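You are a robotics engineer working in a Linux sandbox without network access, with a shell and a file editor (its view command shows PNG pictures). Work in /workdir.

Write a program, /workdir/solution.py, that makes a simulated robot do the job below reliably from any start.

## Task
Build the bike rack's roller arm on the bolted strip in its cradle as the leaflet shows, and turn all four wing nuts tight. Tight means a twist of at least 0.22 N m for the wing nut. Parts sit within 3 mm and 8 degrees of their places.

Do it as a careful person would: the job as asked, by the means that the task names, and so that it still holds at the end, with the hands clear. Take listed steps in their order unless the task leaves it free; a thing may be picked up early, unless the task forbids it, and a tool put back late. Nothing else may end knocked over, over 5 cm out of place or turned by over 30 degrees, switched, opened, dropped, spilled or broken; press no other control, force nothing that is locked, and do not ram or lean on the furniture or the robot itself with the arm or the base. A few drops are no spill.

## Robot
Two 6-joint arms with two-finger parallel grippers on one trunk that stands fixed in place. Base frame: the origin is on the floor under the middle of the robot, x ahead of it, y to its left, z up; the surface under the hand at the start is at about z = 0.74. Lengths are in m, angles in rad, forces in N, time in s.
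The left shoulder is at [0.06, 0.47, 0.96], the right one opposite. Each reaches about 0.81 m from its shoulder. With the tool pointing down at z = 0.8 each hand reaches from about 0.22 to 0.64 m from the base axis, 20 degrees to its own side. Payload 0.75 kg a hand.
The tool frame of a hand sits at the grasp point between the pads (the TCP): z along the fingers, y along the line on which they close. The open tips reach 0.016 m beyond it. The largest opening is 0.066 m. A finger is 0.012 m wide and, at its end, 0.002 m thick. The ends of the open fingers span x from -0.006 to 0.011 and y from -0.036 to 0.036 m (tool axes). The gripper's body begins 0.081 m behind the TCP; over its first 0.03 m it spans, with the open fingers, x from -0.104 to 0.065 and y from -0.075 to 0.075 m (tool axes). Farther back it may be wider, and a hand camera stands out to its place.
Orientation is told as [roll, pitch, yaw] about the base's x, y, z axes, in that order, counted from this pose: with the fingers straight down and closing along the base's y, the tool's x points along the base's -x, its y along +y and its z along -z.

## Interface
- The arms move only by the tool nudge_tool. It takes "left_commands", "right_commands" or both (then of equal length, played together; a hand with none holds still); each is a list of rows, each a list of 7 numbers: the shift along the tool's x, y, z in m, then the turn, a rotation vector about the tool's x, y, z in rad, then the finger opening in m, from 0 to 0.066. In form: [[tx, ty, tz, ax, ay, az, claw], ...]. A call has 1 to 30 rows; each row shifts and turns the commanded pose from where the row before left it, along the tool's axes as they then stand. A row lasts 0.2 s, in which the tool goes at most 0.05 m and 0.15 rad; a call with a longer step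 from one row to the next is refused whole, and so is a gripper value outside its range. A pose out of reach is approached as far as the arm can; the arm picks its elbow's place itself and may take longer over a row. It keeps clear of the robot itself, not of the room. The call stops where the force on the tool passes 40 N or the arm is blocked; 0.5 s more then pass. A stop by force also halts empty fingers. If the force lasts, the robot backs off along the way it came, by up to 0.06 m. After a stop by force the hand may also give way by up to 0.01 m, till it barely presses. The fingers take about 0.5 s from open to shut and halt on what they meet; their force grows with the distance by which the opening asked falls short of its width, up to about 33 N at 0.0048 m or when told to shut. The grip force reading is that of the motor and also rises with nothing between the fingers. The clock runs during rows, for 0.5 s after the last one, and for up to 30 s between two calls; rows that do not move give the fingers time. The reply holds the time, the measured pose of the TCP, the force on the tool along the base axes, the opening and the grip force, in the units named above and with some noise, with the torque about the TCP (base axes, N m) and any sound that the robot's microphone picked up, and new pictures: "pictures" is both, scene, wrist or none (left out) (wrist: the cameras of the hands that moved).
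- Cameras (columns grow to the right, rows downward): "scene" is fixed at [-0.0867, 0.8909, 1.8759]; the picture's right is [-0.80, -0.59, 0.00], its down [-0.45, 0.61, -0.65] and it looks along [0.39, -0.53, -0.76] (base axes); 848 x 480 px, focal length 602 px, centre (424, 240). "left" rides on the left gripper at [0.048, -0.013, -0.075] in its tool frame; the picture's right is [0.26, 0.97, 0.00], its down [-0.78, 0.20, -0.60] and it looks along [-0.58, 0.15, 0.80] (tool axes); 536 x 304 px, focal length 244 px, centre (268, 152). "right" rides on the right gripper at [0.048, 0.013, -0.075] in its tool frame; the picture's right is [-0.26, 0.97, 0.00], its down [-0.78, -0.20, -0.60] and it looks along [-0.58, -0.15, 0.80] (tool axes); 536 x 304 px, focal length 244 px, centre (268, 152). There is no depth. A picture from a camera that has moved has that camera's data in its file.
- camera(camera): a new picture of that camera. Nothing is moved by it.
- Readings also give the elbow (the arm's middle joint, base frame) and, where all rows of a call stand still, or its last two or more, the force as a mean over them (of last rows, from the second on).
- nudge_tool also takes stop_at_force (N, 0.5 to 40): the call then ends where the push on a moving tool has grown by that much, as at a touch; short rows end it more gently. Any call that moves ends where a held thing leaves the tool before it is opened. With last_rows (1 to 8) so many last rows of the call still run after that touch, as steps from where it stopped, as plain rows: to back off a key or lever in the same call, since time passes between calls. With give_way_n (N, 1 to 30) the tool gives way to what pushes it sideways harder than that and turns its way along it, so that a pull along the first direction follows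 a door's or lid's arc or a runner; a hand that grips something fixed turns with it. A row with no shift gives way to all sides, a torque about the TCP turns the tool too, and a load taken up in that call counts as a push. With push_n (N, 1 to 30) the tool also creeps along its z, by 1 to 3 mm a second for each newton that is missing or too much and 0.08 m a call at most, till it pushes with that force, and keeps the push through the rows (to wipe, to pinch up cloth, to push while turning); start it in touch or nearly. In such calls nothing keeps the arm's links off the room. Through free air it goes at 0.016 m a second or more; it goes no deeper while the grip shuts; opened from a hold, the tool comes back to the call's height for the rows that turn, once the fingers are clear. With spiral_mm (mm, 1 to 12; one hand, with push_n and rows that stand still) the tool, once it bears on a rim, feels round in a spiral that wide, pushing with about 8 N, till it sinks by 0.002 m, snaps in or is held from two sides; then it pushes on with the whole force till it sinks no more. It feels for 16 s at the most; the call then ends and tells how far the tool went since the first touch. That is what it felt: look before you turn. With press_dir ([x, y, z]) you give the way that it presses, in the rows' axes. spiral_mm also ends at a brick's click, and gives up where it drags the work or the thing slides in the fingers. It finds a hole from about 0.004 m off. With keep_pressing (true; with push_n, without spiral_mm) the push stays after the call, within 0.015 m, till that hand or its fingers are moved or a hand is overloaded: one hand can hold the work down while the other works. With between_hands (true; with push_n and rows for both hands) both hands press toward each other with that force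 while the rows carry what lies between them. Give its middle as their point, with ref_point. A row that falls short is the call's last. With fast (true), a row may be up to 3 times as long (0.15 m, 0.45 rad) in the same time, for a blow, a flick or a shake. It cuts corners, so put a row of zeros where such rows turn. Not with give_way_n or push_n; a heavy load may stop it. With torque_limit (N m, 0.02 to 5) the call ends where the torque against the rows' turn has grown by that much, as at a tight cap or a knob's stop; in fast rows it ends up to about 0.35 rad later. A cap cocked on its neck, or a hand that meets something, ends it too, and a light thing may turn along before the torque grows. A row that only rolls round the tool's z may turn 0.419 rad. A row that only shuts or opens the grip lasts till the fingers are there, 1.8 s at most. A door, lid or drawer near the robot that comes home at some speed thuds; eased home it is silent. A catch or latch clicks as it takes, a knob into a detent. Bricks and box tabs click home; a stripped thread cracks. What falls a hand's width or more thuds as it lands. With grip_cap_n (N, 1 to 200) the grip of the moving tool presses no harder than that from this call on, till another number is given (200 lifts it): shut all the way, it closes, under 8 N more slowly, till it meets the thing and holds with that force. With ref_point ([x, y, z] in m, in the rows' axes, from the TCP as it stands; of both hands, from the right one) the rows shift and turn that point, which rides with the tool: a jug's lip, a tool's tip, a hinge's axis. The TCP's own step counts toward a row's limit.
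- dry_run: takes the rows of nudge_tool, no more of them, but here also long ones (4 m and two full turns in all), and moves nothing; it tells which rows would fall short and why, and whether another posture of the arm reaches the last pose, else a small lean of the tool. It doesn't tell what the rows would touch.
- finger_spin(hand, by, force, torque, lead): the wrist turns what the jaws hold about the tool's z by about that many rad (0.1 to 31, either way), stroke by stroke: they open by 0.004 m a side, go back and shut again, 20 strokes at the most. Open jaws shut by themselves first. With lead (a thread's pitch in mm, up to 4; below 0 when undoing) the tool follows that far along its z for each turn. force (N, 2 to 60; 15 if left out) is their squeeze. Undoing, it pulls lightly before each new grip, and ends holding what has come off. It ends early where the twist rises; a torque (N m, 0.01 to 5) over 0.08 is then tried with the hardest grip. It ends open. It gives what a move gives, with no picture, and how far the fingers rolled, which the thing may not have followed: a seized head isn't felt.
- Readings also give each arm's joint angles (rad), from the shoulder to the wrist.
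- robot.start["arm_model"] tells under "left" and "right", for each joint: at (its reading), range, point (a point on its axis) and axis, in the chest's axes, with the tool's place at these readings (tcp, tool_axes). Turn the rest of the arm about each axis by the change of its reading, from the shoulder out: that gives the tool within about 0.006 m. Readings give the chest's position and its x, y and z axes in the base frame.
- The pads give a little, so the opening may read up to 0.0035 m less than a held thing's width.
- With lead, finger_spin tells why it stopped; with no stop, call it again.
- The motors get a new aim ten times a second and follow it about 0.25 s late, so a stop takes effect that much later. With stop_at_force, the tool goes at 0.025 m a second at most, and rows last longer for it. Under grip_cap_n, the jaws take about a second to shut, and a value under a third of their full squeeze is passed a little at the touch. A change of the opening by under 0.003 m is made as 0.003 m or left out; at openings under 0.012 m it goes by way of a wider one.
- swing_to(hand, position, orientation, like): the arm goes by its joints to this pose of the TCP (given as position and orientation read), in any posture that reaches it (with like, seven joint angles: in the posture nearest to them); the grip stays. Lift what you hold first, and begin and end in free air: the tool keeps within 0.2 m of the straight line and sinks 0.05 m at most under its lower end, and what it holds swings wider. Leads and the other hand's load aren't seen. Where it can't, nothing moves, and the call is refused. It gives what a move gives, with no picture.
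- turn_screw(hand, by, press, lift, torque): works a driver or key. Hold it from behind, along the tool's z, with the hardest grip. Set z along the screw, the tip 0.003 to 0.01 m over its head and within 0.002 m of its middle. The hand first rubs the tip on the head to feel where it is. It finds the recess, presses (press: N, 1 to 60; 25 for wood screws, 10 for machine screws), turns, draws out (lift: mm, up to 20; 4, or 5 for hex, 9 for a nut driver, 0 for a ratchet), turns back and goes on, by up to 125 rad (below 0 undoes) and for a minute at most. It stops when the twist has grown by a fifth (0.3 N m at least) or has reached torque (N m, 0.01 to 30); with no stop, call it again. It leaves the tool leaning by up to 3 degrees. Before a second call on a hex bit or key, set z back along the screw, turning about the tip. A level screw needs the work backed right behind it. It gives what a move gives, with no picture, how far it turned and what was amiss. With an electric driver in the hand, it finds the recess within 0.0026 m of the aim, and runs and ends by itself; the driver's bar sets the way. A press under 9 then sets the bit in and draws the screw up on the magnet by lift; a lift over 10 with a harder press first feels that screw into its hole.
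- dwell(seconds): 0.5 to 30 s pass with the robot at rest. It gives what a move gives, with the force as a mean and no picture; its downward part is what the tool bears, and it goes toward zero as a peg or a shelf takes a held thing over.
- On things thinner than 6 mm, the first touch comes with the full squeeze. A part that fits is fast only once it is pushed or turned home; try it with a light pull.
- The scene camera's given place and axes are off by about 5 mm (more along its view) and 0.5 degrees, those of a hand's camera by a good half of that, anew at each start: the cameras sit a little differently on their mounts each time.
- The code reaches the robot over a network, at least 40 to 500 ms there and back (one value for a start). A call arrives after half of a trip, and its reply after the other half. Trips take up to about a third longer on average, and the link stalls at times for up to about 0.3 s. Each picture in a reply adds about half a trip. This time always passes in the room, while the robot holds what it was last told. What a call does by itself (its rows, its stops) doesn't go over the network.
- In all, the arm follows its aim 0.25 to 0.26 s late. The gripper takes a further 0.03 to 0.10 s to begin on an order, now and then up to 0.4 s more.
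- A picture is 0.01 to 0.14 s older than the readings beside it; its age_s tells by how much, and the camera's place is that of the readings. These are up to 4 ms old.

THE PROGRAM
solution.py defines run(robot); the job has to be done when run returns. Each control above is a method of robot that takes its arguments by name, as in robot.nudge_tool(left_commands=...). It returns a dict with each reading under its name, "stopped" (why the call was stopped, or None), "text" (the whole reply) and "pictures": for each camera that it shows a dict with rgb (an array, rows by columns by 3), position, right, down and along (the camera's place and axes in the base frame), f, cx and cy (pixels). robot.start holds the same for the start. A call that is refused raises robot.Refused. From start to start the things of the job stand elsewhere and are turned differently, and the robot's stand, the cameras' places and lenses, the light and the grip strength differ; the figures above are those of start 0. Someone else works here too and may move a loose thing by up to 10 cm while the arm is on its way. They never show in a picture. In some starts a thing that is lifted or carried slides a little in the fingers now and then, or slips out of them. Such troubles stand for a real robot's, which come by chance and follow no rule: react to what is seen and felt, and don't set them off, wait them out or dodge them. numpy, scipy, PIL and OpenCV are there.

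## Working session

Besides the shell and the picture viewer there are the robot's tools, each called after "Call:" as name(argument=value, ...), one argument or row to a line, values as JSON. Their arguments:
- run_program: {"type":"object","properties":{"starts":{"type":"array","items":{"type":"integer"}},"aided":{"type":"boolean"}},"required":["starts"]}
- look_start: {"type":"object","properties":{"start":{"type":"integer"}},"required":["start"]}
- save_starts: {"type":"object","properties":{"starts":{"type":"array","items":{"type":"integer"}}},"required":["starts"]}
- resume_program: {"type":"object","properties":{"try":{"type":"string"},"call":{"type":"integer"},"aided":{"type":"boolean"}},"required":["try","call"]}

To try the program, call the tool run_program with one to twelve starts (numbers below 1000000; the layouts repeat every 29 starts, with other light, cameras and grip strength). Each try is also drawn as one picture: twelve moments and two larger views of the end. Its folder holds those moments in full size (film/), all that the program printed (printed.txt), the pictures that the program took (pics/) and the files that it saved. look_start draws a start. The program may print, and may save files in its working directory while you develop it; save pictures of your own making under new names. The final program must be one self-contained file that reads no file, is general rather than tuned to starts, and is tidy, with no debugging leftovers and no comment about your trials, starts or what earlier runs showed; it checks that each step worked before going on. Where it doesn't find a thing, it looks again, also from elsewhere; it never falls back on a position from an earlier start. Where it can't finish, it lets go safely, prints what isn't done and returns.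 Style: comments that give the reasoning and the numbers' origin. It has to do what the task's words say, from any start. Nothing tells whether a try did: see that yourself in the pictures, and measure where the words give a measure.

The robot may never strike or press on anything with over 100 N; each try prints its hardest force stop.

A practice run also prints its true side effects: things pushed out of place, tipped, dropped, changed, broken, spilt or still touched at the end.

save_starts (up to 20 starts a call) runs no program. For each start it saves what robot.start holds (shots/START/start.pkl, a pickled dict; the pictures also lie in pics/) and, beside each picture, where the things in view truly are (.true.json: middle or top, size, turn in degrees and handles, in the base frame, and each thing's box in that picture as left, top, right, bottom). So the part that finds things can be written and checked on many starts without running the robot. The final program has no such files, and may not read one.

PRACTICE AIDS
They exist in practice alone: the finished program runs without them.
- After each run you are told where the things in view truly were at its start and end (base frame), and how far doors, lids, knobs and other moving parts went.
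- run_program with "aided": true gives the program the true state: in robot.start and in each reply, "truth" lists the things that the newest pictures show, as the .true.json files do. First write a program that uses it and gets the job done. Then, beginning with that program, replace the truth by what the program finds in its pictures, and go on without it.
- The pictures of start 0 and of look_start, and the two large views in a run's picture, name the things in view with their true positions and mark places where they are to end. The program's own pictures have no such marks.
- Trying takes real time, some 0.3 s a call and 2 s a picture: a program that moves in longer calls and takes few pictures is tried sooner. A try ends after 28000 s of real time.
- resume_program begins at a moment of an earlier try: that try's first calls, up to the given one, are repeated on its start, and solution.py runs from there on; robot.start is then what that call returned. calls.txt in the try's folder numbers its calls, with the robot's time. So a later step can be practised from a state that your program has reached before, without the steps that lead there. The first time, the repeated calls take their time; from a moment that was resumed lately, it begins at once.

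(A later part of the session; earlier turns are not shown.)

Call:
run_program(
  starts=[3,4,6,7,8,9,10,11],
  aided=true,
)

```text
start 3: the program ran to its end; ended at 2706 s after 1554 calls; force stops 0; side effects: none; picture: runs/026_start3/film.png
truly, at the start (base frame, m): top strip middle [0.63, 0.063, 0.768], turned -84.0 degrees; rack roller middle [0.6, 0.387, 0.779], turned -90.0 degrees; nylon washer middle [0.46, 0.387, 0.759], turned -90.0 degrees; nylon washer middle [0.46, 0.453, 0.759], turned -90.0 degrees; short spacer middle [0.408, 0.281, 0.754], turned 114.0 degrees; rack roller middle [0.617, -0.316, 0.779], turned -5.0 degrees; nylon washer middle [0.46, -0.327, 0.759], turned -90.0 degrees; nylon washer middle [0.46, -0.393, 0.759], turned -90.0 degrees; short spacer middle [0.53, -0.327, 0.763], turned -90.0 degrees; rope pulley middle [0.558, -0.414, 0.756], turned 16.0 degrees; long spacer middle [0.668, 0.539, 0.758], turned -28.0 degrees; wing nut middle [0.408, 0.443, 0.757], turned -25.0 degrees; wing nut middle [0.522, 0.467, 0.757], turned -138.0 degrees; wing nut middle [0.65, -0.367, 0.748], turned 8.0 degrees; wing nut middle [0.352, -0.438, 0.748], turned -131.0 degrees; bolted strip middle [0.52, 0.03, 0.823], turned -90.0 degrees
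truly, at the end (base frame, m): top strip middle [0.519, 0.03, 0.861], turned -90.0 degrees; rack roller middle [0.52, 0.273, 0.818], turned -96.0 degrees; short spacer middle [0.519, -0.039, 0.839], turned -44.0 degrees; rack roller middle [0.517, -0.211, 0.818], turned -1.0 degrees; short spacer middle [0.519, -0.038, 0.797], turned -45.0 degrees; rope pulley middle [0.519, -0.039, 0.818], turned 1.0 degrees; long spacer middle [0.518, 0.032, 0.818], turned -53.0 degrees; wing nut middle [0.518, -0.21, 0.88], turned 89.0 degrees; wing nut middle [0.52, 0.273, 0.88], turned -122.0 degrees; wing nut middle [0.519, 0.031, 0.88], turned 32.0 degrees; wing nut middle [0.519, -0.039, 0.88], turned 18.0 degrees; left peg board middle [0.516, 0.417, 0.751], turned -90.0 degrees; right peg board middle [0.493, -0.359, 0.752], turned -90.0 degrees
the fingers closed to 0.0513 m on a wing nut.
the wing nut is not to be seen on its bolt.
the wing nut is not to be seen on its bolt.
the wing nut is not to be seen on its bolt.
The roller arm is built and its four wing nuts are tight.

start 4: the program ran to its end; ended at 2399 s after 1422 calls; force stops 1, the hardest at 40 N; side effects: none; picture: runs/026_start4/film.png
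truly, at the start (base frame, m): top strip middle [0.623, 0.107, 0.768], turned -87.0 degrees; rack roller middle [0.426, 0.385, 0.77], turned -80.0 degrees; nylon washer middle [0.46, 0.487, 0.759], turned -90.0 degrees; nylon washer middle [0.46, 0.553, 0.759], turned -90.0 degrees; short spacer middle [0.586, 0.449, 0.76], turned 106.0 degrees; rack roller middle [0.38, -0.187, 0.779], turned -1.0 degrees; nylon washer middle [0.468, -0.218, 0.759], turned -92.0 degrees; nylon washer middle [0.465, -0.284, 0.759], turned -92.0 degrees; short spacer middle [0.518, -0.197, 0.763], turned -179.0 degrees; rope pulley middle [0.364, -0.25, 0.756], turned -108.0 degrees; long spacer middle [0.535, 0.56, 0.784], turned 26.0 degrees; wing nut middle [0.546, 0.504, 0.757], turned 170.0 degrees; wing nut middle [0.39, 0.553, 0.76], turned -180.0 degrees; wing nut middle [0.655, -0.3, 0.748], turned -54.0 degrees; wing nut middle [0.398, -0.319, 0.75], turned 178.0 degrees; left peg board middle [0.495, 0.52, 0.751], turned -90.0 degrees
truly, at the end (base frame, m): top strip middle [0.52, 0.129, 0.861], turned -90.0 degrees; rack roller middle [0.521, 0.369, 0.818], turned -88.0 degrees; short spacer middle [0.52, 0.06, 0.797], turned -158.0 degrees; rack roller middle [0.519, -0.111, 0.818], turned -4.0 degrees; rope pulley middle [0.52, 0.06, 0.818], turned 27.0 degrees; long spacer middle [0.52, 0.128, 0.818], turned -107.0 degrees; wing nut middle [0.519, -0.112, 0.88], turned 111.0 degrees; wing nut middle [0.521, 0.371, 0.88], turned -123.0 degrees; wing nut middle [0.52, 0.059, 0.88], turned 26.0 degrees; wing nut middle [0.52, 0.129, 0.88], turned 51.0 degrees; left peg board middle [0.497, 0.52, 0.751], turned -90.0 degrees
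row 1 (left hand): the force on the tool passed its limit at 40 N (the
the wing nut has slipped out of the left hand.
The roller arm is built and its four wing nuts are tight.

start 6: the program ran to its end; ended at 2211 s after 1306 calls; force stops 0; side effects: none; picture: runs/026_start6/film.png
truly, at the start (base frame, m): top strip middle [0.58, -0.051, 0.768], turned -89.0 degrees; rack roller middle [0.553, 0.334, 0.779], turned -92.0 degrees; nylon washer middle [0.413, 0.339, 0.759], turned -92.0 degrees; nylon washer middle [0.416, 0.405, 0.759], turned -92.0 degrees; short spacer middle [0.498, 0.31, 0.763], turned -78.0 degrees; rack roller middle [0.537, -0.402, 0.779], turned -97.0 degrees; nylon washer middle [0.398, -0.385, 0.759], turned -97.0 degrees; nylon washer middle [0.39, -0.451, 0.759], turned -97.0 degrees; short spacer middle [0.522, -0.462, 0.763], turned -30.0 degrees; rope pulley middle [0.458, -0.415, 0.761], turned -109.0 degrees; long spacer middle [0.505, 0.427, 0.784], turned -7.0 degrees; wing nut middle [0.313, 0.356, 0.757], turned -174.0 degrees; wing nut middle [0.372, 0.362, 0.757], turned -152.0 degrees; wing nut middle [0.433, -0.497, 0.748], turned 144.0 degrees; wing nut middle [0.351, -0.459, 0.757], turned 87.0 degrees; bolted strip middle [0.47, -0.02, 0.823], turned -90.0 degrees
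truly, at the end (base frame, m): top strip middle [0.468, -0.02, 0.861], turned -90.0 degrees; rack roller middle [0.47, 0.221, 0.818], turned -95.0 degrees; short spacer middle [0.469, -0.089, 0.839], turned -157.0 degrees; rack roller middle [0.469, -0.261, 0.818], turned -96.0 degrees; short spacer middle [0.469, -0.09, 0.797], turned -157.0 degrees; rope pulley middle [0.469, -0.09, 0.818], turned 13.0 degrees; long spacer middle [0.469, -0.02, 0.818], turned 169.0 degrees; wing nut middle [0.47, 0.222, 0.88], turned -124.0 degrees; wing nut middle [0.469, -0.019, 0.88], turned -68.0 degrees; wing nut middle [0.469, -0.089, 0.88], turned 62.0 degrees; wing nut middle [0.468, -0.261, 0.88], turned -91.0 degrees; left peg board middle [0.449, 0.371, 0.751], turned -92.0 degrees; right peg board middle [0.428, -0.421, 0.752], turned -97.0 degrees
the fingers met something on their way to a wing nut.
The roller arm is built and its four wing nuts are tight.

start 7: the program ran to its end; ended at 3374 s after 1804 calls; force stops 0; side effects: none; picture: runs/026_start7/film.png
truly, at the start (base frame, m): top strip middle [0.579, 0.104, 0.768], turned -89.0 degrees; rack roller middle [0.386, 0.339, 0.77], turned 15.0 degrees; nylon washer middle [0.395, 0.424, 0.759], turned -89.0 degrees; nylon washer middle [0.394, 0.49, 0.759], turned -89.0 degrees; short spacer middle [0.514, 0.422, 0.763], turned -99.0 degrees; rack roller middle [0.578, -0.29, 0.779], turned -90.0 degrees; nylon washer middle [0.438, -0.291, 0.759], turned -90.0 degrees; nylon washer middle [0.438, -0.357, 0.759], turned -90.0 degrees; short spacer middle [0.508, -0.291, 0.763], turned -90.0 degrees; rope pulley middle [0.508, -0.357, 0.764], turned -90.0 degrees; long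 spacer middle [0.463, 0.5, 0.784], turned 124.0 degrees; wing nut middle [0.276, 0.403, 0.748], turned 39.0 degrees; wing nut middle [0.335, 0.47, 0.757], turned -122.0 degrees; wing nut middle [0.597, -0.357, 0.757], turned -23.0 degrees; wing nut middle [0.326, -0.302, 0.748], turned 75.0 degrees; bolted strip middle [0.47, 0.08, 0.823], turned -90.0 degrees
truly, at the end (base frame, m): top strip middle [0.473, 0.071, 0.861], turned -90.0 degrees; rack roller middle [0.472, 0.314, 0.818], turned 16.0 degrees; short spacer middle [0.474, 0.003, 0.797], turned 16.0 degrees; rack roller middle [0.473, -0.169, 0.818], turned -102.0 degrees; rope pulley middle [0.474, 0.002, 0.818], turned -154.0 degrees; long spacer middle [0.473, 0.073, 0.818], turned -22.0 degrees; wing nut middle [0.474, -0.17, 0.88], turned 92.0 degrees; wing nut middle [0.474, 0.002, 0.887], turned 175.0 degrees; wing nut middle [0.474, 0.072, 0.88], turned 120.0 degrees; wing nut middle [0.473, 0.313, 0.88], turned -126.0 degrees; left peg board middle [0.43, 0.458, 0.751], turned -89.0 degrees; right peg board middle [0.481, -0.324, 0.752], turned -90.0 degrees
the wing nut has slipped out of the left hand.
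the fingers closed to 0.0224 m on a wing nut.
the fingers closed to 0.0507 m on a wing nut.
the wing nut has slipped out of the left hand.
the wing nut is not to be seen on its bolt.
Giving up: no wing nut could be brought onto bolt 3. Not done: wing nu

start 8: the program ran to its end; ended at 3169 s after 1783 calls; force stops 0; side effects: arm nut2 on the floor; picture: runs/026_start8/film.png
truly, at the start (base frame, m): top strip middle [0.619, -0.06, 0.768], turned -90.0 degrees; rack roller middle [0.604, 0.292, 0.779], turned -87.0 degrees; nylon washer middle [0.464, 0.285, 0.759], turned -87.0 degrees; nylon washer middle [0.461, 0.351, 0.759], turned -87.0 degrees; short spacer middle [0.399, 0.186, 0.754], turned -87.0 degrees; rack roller middle [0.314, -0.419, 0.757], turned 85.0 degrees; nylon washer middle [0.463, -0.427, 0.759], turned -91.0 degrees; nylon washer middle [0.461, -0.493, 0.759], turned -91.0 degrees; short spacer middle [0.631, -0.461, 0.763], turned -145.0 degrees; rope pulley middle [0.523, -0.409, 0.76], turned 87.0 degrees; long spacer middle [0.565, 0.372, 0.784], turned 14.0 degrees; wing nut middle [0.364, 0.269, 0.757], turned -2.0 degrees; wing nut middle [0.389, 0.363, 0.757], turned 51.0 degrees; wing nut middle [0.353, -0.535, 0.747], turned -76.0 degrees; wing nut middle [0.519, -0.512, 0.756], turned -96.0 degrees; bolted strip middle [0.52, -0.07, 0.823], turned -90.0 degrees
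truly, at the end (base frame, m): top strip middle [0.521, -0.07, 0.861], turned -90.0 degrees; rack roller middle [0.523, 0.172, 0.818], turned -81.0 degrees; short spacer middle [0.52, -0.14, 0.839], turned -122.0 degrees; rack roller middle [0.52, -0.311, 0.818], turned -90.0 degrees; short spacer middle [0.521, -0.139, 0.797], turned -23.0 degrees; rope pulley middle [0.52, -0.139, 0.818], turned 36.0 degrees; long spacer middle [0.522, -0.07, 0.818], turned 53.0 degrees; wing nut middle [0.519, -0.311, 0.879], turned -61.0 degrees; wing nut middle [0.52, -0.07, 0.88], turned -69.0 degrees; wing nut middle [0.521, 0.172, 0.88], turned 81.0 degrees; right peg board middle [0.498, -0.461, 0.752], turned -91.0 degrees; left peg board middle [0.497, 0.318, 0.751], turned -87.0 degrees
the pulley has slipped out of the right hand.
a bolt is not to be seen where it was.
a bolt is not to be seen where it was.
a bolt is not to be seen where it was.
the wing nut has slipped out of the left hand.
the wing nut has slipped out of the left hand.
the wing nut is not to be seen on its bolt.
Giving up: no wing nut could be brought onto bolt 3. Not done: wing nu

start 9: the program ran to its end; ended at 474 s after 303 calls; force stops 0; side effects: none; picture: runs/026_start9/film.png
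truly, at the start (base frame, m): top strip middle [0.62, 0.124, 0.768], turned -90.0 degrees; rack roller middle [0.424, 0.303, 0.77], turned 28.0 degrees; nylon washer middle [0.476, 0.441, 0.759], turned -89.0 degrees; nylon washer middle [0.475, 0.507, 0.759], turned -89.0 degrees; short spacer middle [0.546, 0.442, 0.763], turned -89.0 degrees; rack roller middle [0.686, -0.268, 0.757], turned -87.0 degrees; nylon washer middle [0.46, -0.277, 0.759], turned -90.0 degrees; nylon washer middle [0.46, -0.343, 0.759], turned -90.0 degrees; short spacer middle [0.65, -0.356, 0.759], turned -24.0 degrees; rope pulley middle [0.575, -0.354, 0.756], turned 170.0 degrees; long spacer middle [0.577, 0.517, 0.784], turned -156.0 degrees; wing nut middle [0.36, 0.454, 0.748], turned -6.0 degrees; wing nut middle [0.405, 0.505, 0.76], turned -179.0 degrees; wing nut middle [0.369, -0.242, 0.748], turned 34.0 degrees; wing nut middle [0.412, -0.384, 0.748], turned -73.0 degrees; bolted strip middle [0.52, 0.08, 0.823], turned -90.0 degrees
truly, at the end (base frame, m): top strip middle [0.62, 0.124, 0.768], turned -90.0 degrees; rack roller middle [0.424, 0.303, 0.77], turned 28.0 degrees; nylon washer middle [0.475, 0.441, 0.759], turned -89.0 degrees; nylon washer middle [0.519, 0.321, 0.785], turned -89.0 degrees; short spacer middle [0.545, 0.442, 0.763], turned -89.0 degrees; rack roller middle [0.687, -0.267, 0.757], turned -89.0 degrees; nylon washer middle [0.355, -0.169, 0.742], turned 97.0 degrees; nylon washer middle [0.479, -0.337, 0.759], turned -91.0 degrees; short spacer middle [0.665, -0.356, 0.76], turned -27.0 degrees; rope pulley middle [0.591, -0.351, 0.756], turned 169.0 degrees; long spacer middle [0.576, 0.517, 0.784], turned -156.0 degrees; wing nut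 middle [0.359, 0.453, 0.748], turned -6.0 degrees; wing nut middle [0.404, 0.505, 0.76], turned -179.0 degrees; wing nut middle [0.372, -0.239, 0.748], turned 69.0 degrees; wing nut middle [0.416, -0.389, 0.748], turned -90.0 degrees; left peg board middle [0.51, 0.474, 0.751], turned -89.0 degrees
the fingers closed to 0.0360 m on a washer.
the fingers closed to 0.0360 m on a washer.
the fingers closed to 0.0360 m on a washer.
the fingers closed to 0.0360 m on a washer.
the fingers closed to 0.0360 m on a washer.
the fingers closed to 0.0360 m on a washer.
the fingers closed to 0.0360 m on a washer.
the fingers closed to 0.0360 m on a washer.
the fingers met something on their way to a washer.
the washer does not sit in the fingers as it should.
the fingers closed to 0.0360 m on a washer.
Giving up: no washer could be brought onto bolt 4. Not done: washer on

start 10: the program ran to its end; ended at 2838 s after 1763 calls; force stops 1, the hardest at 40 N; side effects: none; picture: runs/026_start10/film.png
truly, at the start (base frame, m): top strip middle [0.623, 0.072, 0.768], turned -85.0 degrees; rack roller middle [0.429, 0.317, 0.77], turned -139.0 degrees; nylon washer middle [0.46, 0.387, 0.759], turned -90.0 degrees; nylon washer middle [0.46, 0.453, 0.759], turned -90.0 degrees; short spacer middle [0.414, 0.244, 0.754], turned 116.0 degrees; rack roller middle [0.626, -0.333, 0.779], turned 23.0 degrees; nylon washer middle [0.46, -0.322, 0.759], turned -95.0 degrees; nylon washer middle [0.454, -0.388, 0.759], turned -95.0 degrees; short spacer middle [0.623, -0.413, 0.763], turned -92.0 degrees; rope pulley middle [0.506, -0.427, 0.755], turned -175.0 degrees; long spacer middle [0.618, 0.443, 0.784], turned 168.0 degrees; wing nut middle [0.339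, 0.369, 0.748], turned 2.0 degrees; wing nut middle [0.397, 0.406, 0.757], turned 44.0 degrees; wing nut middle [0.392, -0.29, 0.753], turned 104.0 degrees; wing nut middle [0.378, -0.406, 0.757], turned -152.0 degrees; bolted strip middle [0.52, 0.03, 0.823], turned -90.0 degrees
truly, at the end (base frame, m): top strip middle [0.546, 0.027, 0.861], turned -85.0 degrees; rack roller middle [0.523, 0.268, 0.818], turned -125.0 degrees; nylon washer middle [0.524, 0.268, 0.785], turned -79.0 degrees; short spacer middle [0.553, -0.043, 0.839], turned -39.0 degrees; rack roller middle [0.568, -0.214, 0.818], turned 46.0 degrees; short spacer middle [0.552, -0.042, 0.797], turned -62.0 degrees; rope pulley middle [0.552, -0.043, 0.818], turned -2.0 degrees; long spacer middle [0.546, 0.027, 0.818], turned -175.0 degrees; wing nut middle [0.368, 0.212, 0.748], turned 169.0 degrees; wing nut middle [0.524, 0.267, 0.88], turned -116.0 degrees; wing nut middle [0.568, -0.214, 0.88], turned 172.0 degrees; wing nut middle [0.546, 0.027, 0.88], turned 28.0 degrees; left peg board middle [0.499, 0.418, 0.751], turned -89.0 degrees; right peg board middle [0.494, -0.359, 0.752], turned -94.0 degrees
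a bolt is not to be seen where it was.
row 1 (left hand): the force on the tool passed its limit at 40 N (the
Giving up: no wing nut could be brought onto bolt 3. Not done: wing nu

start 11: the program ran to its end; ended at 2647 s after 1419 calls; force stops 0; side effects: arm nut1 on the floor; picture: runs/026_start11/film.png
truly, at the start (base frame, m): top strip middle [0.629, -0.074, 0.768], turned -87.0 degrees; rack roller middle [0.42, 0.185, 0.77], turned -14.0 degrees; nylon washer middle [0.461, 0.29, 0.759], turned -85.0 degrees; nylon washer middle [0.455, 0.355, 0.759], turned -85.0 degrees; short spacer middle [0.533, 0.256, 0.76], turned -174.0 degrees; rack roller middle [0.615, -0.425, 0.779], turned -84.0 degrees; nylon washer middle [0.476, -0.44, 0.759], turned -84.0 degrees; nylon washer middle [0.483, -0.506, 0.759], turned -84.0 degrees; short spacer middle [0.557, -0.406, 0.763], turned 81.0 degrees; rope pulley middle [0.609, -0.537, 0.753], turned -156.0 degrees; long spacer middle [0.53, 0.331, 0.784], turned -162.0 degrees; wing nut middle [0.367, 0.266, 0.757], turned -168.0 degrees; wing nut middle [0.401, 0.332, 0.757], turned 157.0 degrees; wing nut middle [0.364, -0.48, 0.748], turned 18.0 degrees; wing nut middle [0.392, -0.531, 0.756], turned 114.0 degrees; bolted strip middle [0.52, -0.07, 0.823], turned -90.0 degrees
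truly, at the end (base frame, m): top strip middle [0.52, -0.071, 0.861], turned -90.0 degrees; rack roller middle [0.52, 0.172, 0.818], turned -15.0 degrees; short spacer middle [0.52, -0.14, 0.839], turned -67.0 degrees; rack roller middle [0.518, -0.313, 0.818], turned -86.0 degrees; short spacer middle [0.518, -0.141, 0.797], turned 23.0 degrees; rope pulley middle [0.52, -0.14, 0.818], turned -36.0 degrees; long spacer middle [0.519, -0.069, 0.818], turned -135.0 degrees; wing nut middle [0.518, -0.312, 0.879], turned 23.0 degrees; wing nut middle [0.519, -0.071, 0.88], turned 86.0 degrees; wing nut middle [0.52, 0.171, 0.88], turned 25.0 degrees; right peg board middle [0.513, -0.471, 0.752], turned -83.0 degrees; left peg board middle [0.491, 0.324, 0.751], turned -85.0 degrees
Giving up: no wing nut could be brought onto bolt 3. Not done: wing nu
```

```bash
cd /workdir && ls && wc -l src/*.py exp/*.py && cat b.sh && ls runs 2>/dev/null | tail -30
```

```text
__pycache__
b.sh
bak
cache
d.py
dev.py
exp
mont.py
off.py
par.sh
pics
runs
shots
solution.py
src
start0
t10.py
t11.py
t12.py
t13.py
t14.py
t15.py
t16.py
t17.py
t18.py
t19.py
t20.py
t21.py
t22.py
t23.py
t24.py
t25.py
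t26.py
t27.py
t28.py
t29.py
t30.py
t31.py
t32.py
t33.py
t34.py
t35.py
t36.py
t37.py
t38.py
t39.py
t40.py
t41.py
t42.py
t43.py
t44.py
t45.py
t46.py
t47.py
t48.py
t49.py
t50.py
t51.py
t52.py
t53.py
t54.py
t55.py
t56.py
t57.py
t58.py
t59.py
t8.py
t9.py
   122 src/01_base.py
   113 src/02_solid.py
   257 src/03_arm.py
   125 src/04_view.py
   293 src/05_bench.py
   106 src/06_fit.py
    92 src/07_parts.py
   146 src/08_world.py
   270 src/09_plan.py
   213 src/10_find.py
   436 src/11_work.py
   163 src/12_strip.py
   155 src/13_nuts.py
    51 src/14_run.py
    40 exp/base.py
    25 exp/common.py
    86 exp/common_old.py
    26 exp/e1.py
    11 exp/e10.py
     7 exp/e11.py
    11 exp/e12.py
     3 exp/e13.py
    11 exp/e14.py
     7 exp/e15.py
    17 exp/e16.py
    22 exp/e2.py
    25 exp/e3.py
    11 exp/e4.py
    18 exp/e5.py
    12 exp/e6.py
    18 exp/e7.py
     6 exp/e8.py
    16 exp/e9.py
     1 exp/full.py
    30 exp/log.py
  2945 total
#!/bin/bash
cat src/*.py exp/log.py exp/common.py exp/$1.py > solution.py && python3 -m py_compile solution.py && echo built $1
019_start20
019_start21
019_start22
019_start23
019_start24
019_start25
019_start26
019_start27
019_start28
020_start1
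021_start1
021_start17
021_start5
022_start1
023_start1
024_start2
024_start3
024_start4
025_start2
025_start3
025_start4
025_start6
026_start10
026_start11
026_start3
026_start4
026_start6
026_start7
026_start8
026_start9
```

```bash
cd /workdir && cp -r src bak/src_0615 && cat src/01_base.py src/02_solid.py src/03_arm.py
```

```text
"""Builds the bike rack's roller arm on the bolted strip and tightens its four wing nuts."""
import functools

import cv2
import numpy as np
from scipy.optimize import least_squares, minimize
from scipy.spatial import ConvexHull
from scipy.spatial.transform import Rotation

UP = np.array([0.0, 0.0, 1.0])
TOOL_DOWN = np.diag([-1.0, 1.0, -1.0])      # the tool's axes at zero roll, pitch and yaw
OPEN = 0.066
EMPTY = 0.0008                              # shut fingers read less than this with nothing between them


class Trouble(Exception):
    """A step did not work; the text says what was seen or felt."""


# ---------------------------------------------------------------- geometry

def norm(v):
    return np.linalg.norm(v, axis=-1)


def unit(v):
    v = np.asarray(v, float)
    return v / (norm(v)[..., None] + 1e-12)


def dot(a, b):
    return (np.asarray(a) * b).sum(-1)


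def angle_between(a, b):
    return np.arccos(np.clip(dot(unit(a), unit(b)), -1, 1))


def wrap(angle, period=2 * np.pi):
    return (angle + period / 2) % period - period / 2


def heading(angle):
    """The level unit vector(s) at this angle from the base's x."""
    angle = np.asarray(angle, float)
    return np.stack([np.cos(angle), np.sin(angle), 0 * angle], -1)


def turn(vector):
    """Rotation matrices from rotation vectors."""
    vector = np.array(vector, float)
    return Rotation.from_rotvec(vector.reshape(-1, 3)).as_matrix().reshape(vector.shape + (3,))


def turn_vector(matrix):
    return Rotation.from_matrix(matrix.reshape(-1, 3, 3)).as_rotvec().reshape(matrix.shape[:-1])


def about(axis, angle):
    """Rotation matrices about the x (0), y (1) or z (2) axis."""
    angle = np.asarray(angle, float)
    i, j = (axis + 1) % 3, (axis + 2) % 3
    m = np.zeros(angle.shape + (3, 3))
    m[..., axis, axis] = 1
    m[..., i, i] = m[..., j, j] = np.cos(angle)
    m[..., j, i] = np.sin(angle)
    m[..., i, j] = -np.sin(angle)
    return m


def axes(z, y):
    """Right-handed axes with this z, and y as near to the given one as can be."""
    z = unit(z)
    x = unit(np.cross(y, z))
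    return np.stack(np.broadcast_arrays(x, np.cross(z, x), z), -1)


def apply(matrix, vector):
    return (matrix @ np.asarray(vector, float)[..., None])[..., 0]


class Pose:
    """A place p and axes R (columns); both may carry leading array dimensions."""

    def __init__(self, p=(0.0, 0.0, 0.0), R=np.eye(3)):
        self.p, self.R = np.array(p, float), np.array(R, float)

    def __matmul__(self, other):
        return Pose(self.p + apply(self.R, other.p), self.R @ other.R)

    def __getitem__(self, index):
        shape = np.broadcast_shapes(self.p.shape[:-1], self.R.shape[:-2])
        return Pose(np.broadcast_to(self.p, shape + (3,))[index], np.broadcast_to(self.R, shape + (3, 3))[index])

    def inv(self):
        back = np.swapaxes(self.R, -1, -2)
        return Pose(-apply(back, self.p), back)

    def out(self, points):
        """Points given in this pose's axes, told in the parent's."""
        points = np.asarray(points, float)
        return points @ np.swapaxes(self.R, -1, -2) + (self.p[..., None, :] if self.p.ndim > 1 else self.p)

    def into(self, points):
        return (np.asarray(points, float) - self.p) @ self.R

    def shifted(self, shift):
        return Pose(self.p + shift, self.R)

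    def turned(self, vector, pivot=None):
        """Turned by a rotation vector of the parent's axes about a point (its own place if none)."""
        pivot = self.p if pivot is None else np.asarray(pivot, float)
        matrix = turn(vector)
        return Pose(pivot + apply(matrix, self.p - pivot), matrix @ self.R)

    def toward(self, other, share):
        share = np.asarray(share, float)[..., None]
        return Pose(self.p + share * (other.p - self.p), turn(share * turn_vector(other.R @ self.R.T)) @ self.R)

    @property
    def z(self):
        return self.R[..., 2]


# ---------------------------------------------------------------- shapes

class Solid:
    """A convex body: its faces' planes (outward normal and offset) and its edges."""

    def __init__(self, corners):
        self.corners = np.array(corners, float)
        hull = ConvexHull(self.corners)
        self.planes, face = np.unique(np.round(hull.equations, 6) + 0.0, axis=0, return_inverse=True)
        face = face.ravel()
        own, skipped = np.nonzero(face[:, None] < face[hull.neighbors])
        self.edges = self.corners[np.c_[hull.simplices[own, (skipped + 1) % 3], hull.simplices[own, (skipped + 2) % 3]]]
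        self.edge_normals = self.planes[np.c_[face[own], face[hull.neighbors[own, skipped]]], :3]

    def gap(self, points):
        """The distance of points from the body (a little too small off its edges; below 0 inside)."""
        return (points @ self.planes[:, :3].T + self.planes[:, 3]).max(-1)

    def hides(self, eye, points):
        """Whether the body lies between the eye and each point."""
        start = self.planes[:, :3] @ eye + self.planes[:, 3]
        closing = (eye - points) @ self.planes[:, :3].T
        share = start / np.where(closing == 0, 1e-12, closing)
        return np.where(closing >= 0, share, 0).max(1) < np.where(closing < 0, share, 1).min(1).clip(None, 1)

    def along_edges(self, spacing):
        """Points along all edges, with each one's edge."""
        counts = np.maximum(np.round(norm(self.edges[:, 1] - self.edges[:, 0]) / spacing), 1).astype(int)
        edge = np.repeat(np.arange(len(counts)), counts)
        share = np.concatenate([(np.arange(n) + 0.5) / n for n in counts])[:, None]
        return self.edges[edge, 0] * (1 - share) + self.edges[edge, 1] * share, edge

    def skin(self, spacing):
        """Points all over the surface."""
        low, high = self.corners.min(0), self.corners.max(0)
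        grid = np.stack(np.meshgrid(*[np.linspace(a, b, int((b - a) / spacing) + 2) for a, b in zip(low, high)]), -1).reshape(-1, 3)
        depth = grid @ self.planes[:, :3].T + self.planes[:, 3]
        on_faces = grid - depth.max(1, keepdims=True) * self.planes[depth.argmax(1), :3]
        on_faces = on_faces[(np.abs(depth.max(1)) < spacing / 2) & (self.gap(on_faces) < 1e-5)]
        points = np.vstack([self.corners, self.along_edges(spacing)[0], on_faces])
        return points[np.unique(np.round(points / (0.7 * spacing)), axis=0, return_index=True)[1]]




def box(x, y, z):
    """A box from its three ranges."""
    return Solid([[a, b, c] for a in x for b in y for c in z])


def prism(radius, foot, top, sides=24, at=(0.0, 0.0)):
    """An upright prism. With many sides it stands for a cylinder; otherwise `radius` is that of its flats."""
    ring = heading((np.arange(sides) + 0.5) * 2 * np.pi / sides) * radius / np.cos(np.pi / sides) ** (1 if sides < 12 else 0.5)
    return Solid(np.vstack([ring + [*at, foot], ring + [*at, top]]))


class Shape:
    """Convex solids, and the mouths of holes (middle, radius, +1 facing up or -1 down), with points on all their edges."""

    def __init__(self, solids, holes=(), spacing=0.002, within=np.inf):
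        self.solids, rows = list(solids), []
        for solid, step in zip(solids, np.broadcast_to(spacing, len(solids))):
            points, edge = solid.along_edges(step)
            rows.append(np.dstack([points, unit(solid.edges[edge, 1] - solid.edges[edge, 0]),
                                   solid.edge_normals[edge, 0], solid.edge_normals[edge, 1]]))
        ring = heading(np.arange(16) * np.pi / 8)
        for middle, radius, facing in holes:
            rows.append(np.dstack([middle + radius * ring, np.cross(UP, ring)] + 2 * [0 * ring + facing * UP]))
        rows = np.vstack(rows)
        self.points, self.along, self.normal_a, self.normal_b = np.moveaxis(rows[norm(rows[..., 0]) < within], -1, 0)
        cosine = dot(self.normal_a, self.normal_b)
        self.hole = cosine > 0.9999
        self.sharp = self.hole | (cosine < 0.5)
        self.corners = np.vstack([solid.corners for solid in self.solids])
        self.radius = norm(self.corners).max()

    def contour(self, eye):
        """The edge points that show from an eye: outlines, and sharp edges between two faces in view."""
        sight = unit(eye - self.points)
        a, b = dot(sight, self.normal_a), dot(sight, self.normal_b)
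        shown = np.flatnonzero(((a > 0) != (b > 0)) | (self.sharp & (np.minimum(a, b) > 0.15)))
        if len(self.solids) > 1:
            lifted = self.points[shown] + 0.0002 * (self.normal_a + self.normal_b)[shown]
            shown = shown[~np.any([solid.hides(eye, lifted) for solid in self.solids], 0)]
        return shown


class Body:
    """A shape at a pose."""

    def __init__(self, shape, pose):
        self.shape, self.pose = shape, pose

    def hides(self, eye, points):
        eye, points = self.pose.into(eye), self.pose.into(points)
        ray = unit(points - eye)
        if len(points) == 0 or norm(np.cross(ray, eye)).min() > self.shape.radius:
            return np.zeros(len(points), bool)
        return np.any([solid.hides(eye, points) for solid in self.shape.solids], 0)

    def gap(self, points, cap):
        """Distances of points from the body, up to a cap."""
        gap = np.full(len(points), float(cap))
        corners = self.pose.out(self.shape.corners)
        near = np.flatnonzero(points[:, 2] < corners[:, 2].max() + cap)
        near = near[((points[near] > corners.min(0) - cap) & (points[near] < corners.max(0) + cap)).all(1)]
        local = self.pose.into(points[near])
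        for solid in self.shape.solids if len(near) else ():
            gap[near] = np.minimum(gap[near], solid.gap(local))
        return gap


# ---------------------------------------------------------------- the arms

LINK_TO_TOOL = np.array([[0.0, 0, 1], [0, 1, 0], [-1, 0, 0]])
# Joints: azimuth, shoulder, elbow, forearm roll, wrist pitch, spin. Plans keep inside these limits:
# the arm model's ranges less a margin, the elbow short of straight, the wrist off its singular pose.
JOINT_LOW = np.array([-2.0, -1.1, 0.52, -2.2, 0.25, -2.85])
JOINT_HIGH = np.array([2.0, 1.17, 2.85, 2.2, 2.1, 2.85])
# A joint stands still until its motor's torque passes its friction. FRICTION (N m) is a little less
# than that torque as the readings show it; the shoulder's grows with the wrist's reach (N m per m,
# sinking and rising). GIVE (rad per N m) is the lag of a joint behind its aim.
FRICTION = np.array([0.2, 0.0, 0.7, 0.06, 0.15, 0.025])
SHOULDER_FRICTION = (2.0, 4.3)
GIVE = np.array([0.004, 0.007, 0.004, 0.02, 0.012, 0.035])
# What the motors' readings don't show, with its expected size: joint offsets (6), sag of shoulder,
# elbow, forearm roll and wrist per metre of lever (4), the shoulder's place (3), and the camera's
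# turn (3) and shift (3) on its mount.
ERROR_SIZE = np.array([0.03, 0.03, 0.03, 0.07, 0.07, 0.08, 0.02, 0.02, 0.08, 0.08,
                       0.002, 0.001, 0.005, 0.005, 0.005, 0.005, 0.0022, 0.0018, 0.003])


def joint_room(q):
    return np.minimum(q - JOINT_LOW, JOINT_HIGH - q).min(-1)


class Arm:
    """One arm: its kinematics, its latest readings, and moves to true (calibrated) tool poses."""

    def __init__(self, robot, side):
        self.robot, self.side = robot, side
        self.sign = 1 if side == "left" else -1
        model = robot.start["arm_model"][side]
        point = np.array(model["point"])
        self.shoulder = point[1] + robot.start["chest position"]
        upper = point[3] - point[1]
        self.upper, self.fore = norm(upper), norm(point[5] - point[3])
        self.hand = norm(model["tcp"] - point[5])
        self.bend = np.arctan2(np.copysign(norm(upper[:2]), upper[0]), upper[2]) - model["at"][1]
        self.error = np.zeros(len(ERROR_SIZE))
        self.opening = OPEN
        self.held = None                # the part in the fingers, with its pose in the tool's axes
        self.read(robot.start)
        self.mount = self.reading.inv() @ camera_pose(robot.start["pictures"][side])

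    def chain(self, q):
        """The tool's pose, and each joint's axis and a point on it."""
        azimuth, lift, elbow, roll, pitch, spin = np.moveaxis(q, -1, 0)
        base = about(2, azimuth)
        fore = base @ about(1, lift + elbow - np.pi / 2)
        rolled = fore @ about(0, roll)
        hand = rolled @ about(1, pitch)
        mid = self.shoulder + self.upper * (base @ about(1, lift + self.bend))[..., 2]
        wrist = mid + self.fore * fore[..., 0]
        tool = Pose(wrist + self.hand * hand[..., 0], hand @ about(0, spin) @ LINK_TO_TOOL)
        top = 0 * mid + self.shoulder
        return (tool, np.stack([base[..., 2], base[..., 1], base[..., 1], fore[..., 0], rolled[..., 1], hand[..., 0]], -2),
                np.stack([top, top, mid, wrist, wrist, wrist], -2))

    def forward(self, q):
        return self.chain(q)[0]

    def inverse(self, pose):
        """Joint angles with the elbow up; a pose out of reach gives a straight elbow."""
        w = pose.p - self.hand * pose.z - self.shoulder
        far, azimuth = norm(w), np.arctan2(w[..., 1], w[..., 0])
        fold = np.arccos(np.clip((far ** 2 - self.upper ** 2 - self.fore ** 2) / (2 * self.upper * self.fore), -1, 1))
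        lift = (np.arctan2(norm(w[..., :2]), w[..., 2]) - self.bend
                - np.arctan2(self.fore * np.sin(fold), self.upper + self.fore * np.cos(fold)))
        elbow = fold + self.bend
        fore = about(2, azimuth) @ about(1, lift + elbow - np.pi / 2)
        m = np.swapaxes(fore, -1, -2) @ pose.R @ LINK_TO_TOOL.T
        return np.stack([azimuth, lift, elbow, np.arctan2(m[..., 1, 0], -m[..., 2, 0]),
                         np.arccos(np.clip(m[..., 0, 0], -1, 1)), np.arctan2(m[..., 0, 1], m[..., 0, 2])], -1)

    def joint_error(self, q, error):
        tool, axis, point = self.chain(q)
        # The weight of the hand acts about 0.12 m behind the TCP.
        lever = dot(np.cross((tool.p - 0.12 * tool.z)[..., None, :] - point, -UP), axis)
        sag = lever[..., 1:5] * error[..., 6:10]
        return error[..., :6] + np.pad(sag, [(0, 0)] * (sag.ndim - 1) + [(1, 1)])

    def true_pose(self, q, error=None):
        """Where the tool really is when the motors read q."""
        error = self.error if error is None else error
        return self.forward(q + self.joint_error(q, error)).shifted(error[..., 10:13])

    def true_mount(self, error=None):
        error = self.error if error is None else error
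        return Pose(self.mount.p + error[..., 16:19], self.mount.R @ turn(error[..., 13:16]))

    def motors_for(self, pose):
        q = self.inverse(pose.shifted(-self.error[10:13]))
        return q - self.joint_error(q, self.error)

    def room(self, pose):
        """How far (rad) the nearest joint is inside its limits at this pose; below 0: out of reach."""
        return joint_room(self.inverse(pose) - self.error[:6])

    def read(self, reply):
        get = lambda name: np.array(reply[f"{self.side}_{name}"], float)
        self.reply = reply
        self.reading = Pose(get("position"), Rotation.from_euler("xyz", get("orientation")).as_matrix() @ TOOL_DOWN)
        self.q = self.inverse(self.reading)
        self.force, self.torque = get("force"), get("wrist_torque")
        self.width, self.squeeze = float(get("width")), float(get("grasp_force"))
        return reply

    @property
    def pose(self):
        return self.true_pose(self.q)

    def motor_torques(self):
        """The torque left in each motor beyond the weight: the force reading belongs to the three
        joints that carry the wrist, the torque reading to the wrist's own."""
        _, axis, point = self.chain(self.q)
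        return np.r_[np.cross(axis[:3], point[3] - point[:3]) @ self.force, axis[3:] @ self.torque]

    def aims(self, path):
        """Aims for a path of motor angles: each joint is led by what its friction takes up."""
        held, lead, last, out = self.motor_torques(), np.zeros(6), self.q, []
        for q in path:
            way, friction = np.sign(q - last), FRICTION.copy()
            reach = norm(self.chain(q)[2][3, :2] - self.shoulder[:2])
            friction[1] = reach * SHOULDER_FRICTION[int(way[1] < 0)]
            moves = np.abs(q - last) > 0.001
            lead = np.where(moves, way * GIVE * np.maximum(friction + way * held, 0), lead)
            last = np.where(moves, q, last)
            out.append(q + lead)
        return self.forward(np.array(out))

    def rows_to(self, aims):
        rows, last = [], self.reading
        for k in range(len(aims.p)):
            step = last.inv() @ aims[k]
            count = int(max(norm(step.p) / 0.048, norm(turn_vector(step.R)) / 0.145)) + 1
            for i in range(count):
                small = Pose().toward(step, i / count).inv() @ Pose().toward(step, (i + 1) / count)
                rows.append([*small.p, *turn_vector(small.R), self.opening])
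            last = aims[k]
        return rows

    def still(self, count):
        return [[0.0] * 6 + [self.opening]] * count

    def send(self, rows, **options):
        return play({self: rows}, **options)

    def joint_path(self, start, end):
        dense = self.forward(start + np.linspace(0, 1, 11)[:, None] * (end - start))
        span = max(norm(np.diff(dense.p, axis=0)).max() / 0.04,
                   norm(turn_vector(dense.R[1:] @ np.swapaxes(dense.R[:-1], 1, 2))).max() / 0.13)
        count = int(10 * span) + 1
        return start + np.arange(1, count + 1)[:, None] / count * (end - start)

    def follow(self, path):
        self.send(self.rows_to(self.aims(path)))

    def swing(self, goal):
        """A move straight in the joints, which never runs into a joint's limit on the way."""
        self.follow(self.joint_path(self.q, self.motors_for(goal)))


def play(rows, may_stop=False, **options):
    """Plays each arm's rows, 30 to a call. A stop is trouble unless it is expected; then it is told."""
    count = max(map(len, rows.values()))
    for k in range(0, count, 30):
        commands = {arm.side + "_commands": np.array(own + arm.still(count - len(own)))[k:k + 30].tolist() for arm, own in rows.items()}
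        reply = next(iter(rows)).robot.nudge_tool(**commands, **options)
        for arm in rows:
            arm.read(reply)
        for arm in rows:
            if arm.held and arm.opening == 0 and arm.width < EMPTY:
                raise Trouble(f"the {arm.held.kind.name} has slipped out of the {arm.side} hand")
        if reply["stopped"] and not may_stop:
            raise Trouble(f"a move was stopped: {reply['stopped']}")
        if reply["stopped"]:
            break
    return reply["stopped"]


class Hands:
    """Fine moves of one hand, or of both with one thing between them. Goals are lists of poses, one for each hand."""

    def __init__(self, *arms):
        self.arms = arms

    @property
    def poses(self):
        return [arm.pose for arm in self.arms]

    def grip(self, opening):
        for arm in self.arms:
            arm.opening = float(opening)
        play({arm: arm.still(1) for arm in self.arms})

    def tied(self, goals, turn_too=False):
        """Two hands on one thing can't change their distance or turn on their own, and must not keep trying to."""
        if len(self.arms) == 1 or self.arms[0].held is None:
            return goals
        (a, b), apart = self.poses, goals[0].p - goals[1].p
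        stretch = (norm(apart) - norm(a.p - b.p)) * unit(apart) / 2
        return [Pose(goal.p + way * stretch, goal.R if turn_too else pose.R) for goal, pose, way in zip(goals, (a, b), (-1, 1))]

    def follow(self, paths):
        play({arm: arm.rows_to(arm.aims(arm.motors_for(path))) for arm, path in zip(self.arms, paths)})

    def line(self, goals, step=0.025):
        """A straight move, `step` metres to a row."""
        pairs = list(zip(self.poses, self.tied(goals, turn_too=True)))
        count = 1 + int(max(max(norm(goal.p - here.p) / step, norm(turn_vector(goal.R @ here.R.T)) / 0.11) for here, goal in pairs))
        self.follow([here.toward(goal, np.arange(1, count + 1) / count) for here, goal in pairs])

    def shift(self, shift, step=0.025):
        self.line([pose.shifted(shift) for pose in self.poses], step)

    def creep(self, goals, ways):
        """Comes up to the goals along `ways` in ever shorter steps, each of which also corrects the error across. It never
        goes back: joints that keep their direction follow within 0.6 mm, whereas one that reverses lags by millimetres."""
        ways = np.broadcast_to(ways, (len(goals), 3))
        for _ in range(5):
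            aims = self.tied(goals)
            ahead = dot([aim.p - pose.p for aim, pose in zip(aims, self.poses)], ways).max()
            if ahead < 0.0015:
                break
            self.line([aim.shifted(-way * (0.4 * ahead if ahead > 0.005 else 0)) for aim, way in zip(aims, ways)], 0.008)

    def press(self, distance, starts=None, step=0.002):
        """Sinks in one slow stroke, from the start poses if they are given, and tells how far each hand fell short.
        The soft arm presses with about 0.6 N for each millimetre of that."""
        starts = self.tied(starts or self.poses)
        drops = np.linspace(0, distance, int(distance / step) + 2)[1:, None] * UP
        self.follow([start.shifted(-drops) for start in starts])
        return np.array([pose.p[2] - start.p[2] + distance for pose, start in zip(self.poses, starts)])

    def touch_down(self):
        """Feels for the table up to 3 mm below. In free air, the joints' friction reads as up to 5 N.
        It then only eases the motors: a step back up would make the hand jump."""
        arm = self.arms[0]
        for _ in range(2):
            if arm.force[2] < 7:
                self.press(0.0015)
        if arm.force[2] > 9:
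            arm.send(arm.rows_to(arm.forward(arm.q + 0.4 * GIVE * arm.motor_torques())[None]))

    def lower(self, distance):
        """Sinks in several strokes, until it is there or held up."""
        starts, count = self.poses, int(distance / 0.016) + 1
        for k in range(count):
            short = self.press(distance / count, [start.shifted(-k * distance / count * UP) for start in starts], 0.006)
            if short.max() > 0.005:
                break
        return short + (count - 1 - k) * distance / count


def camera_pose(picture):
    return Pose(picture["position"], axes(picture["along"], picture["down"]))
```

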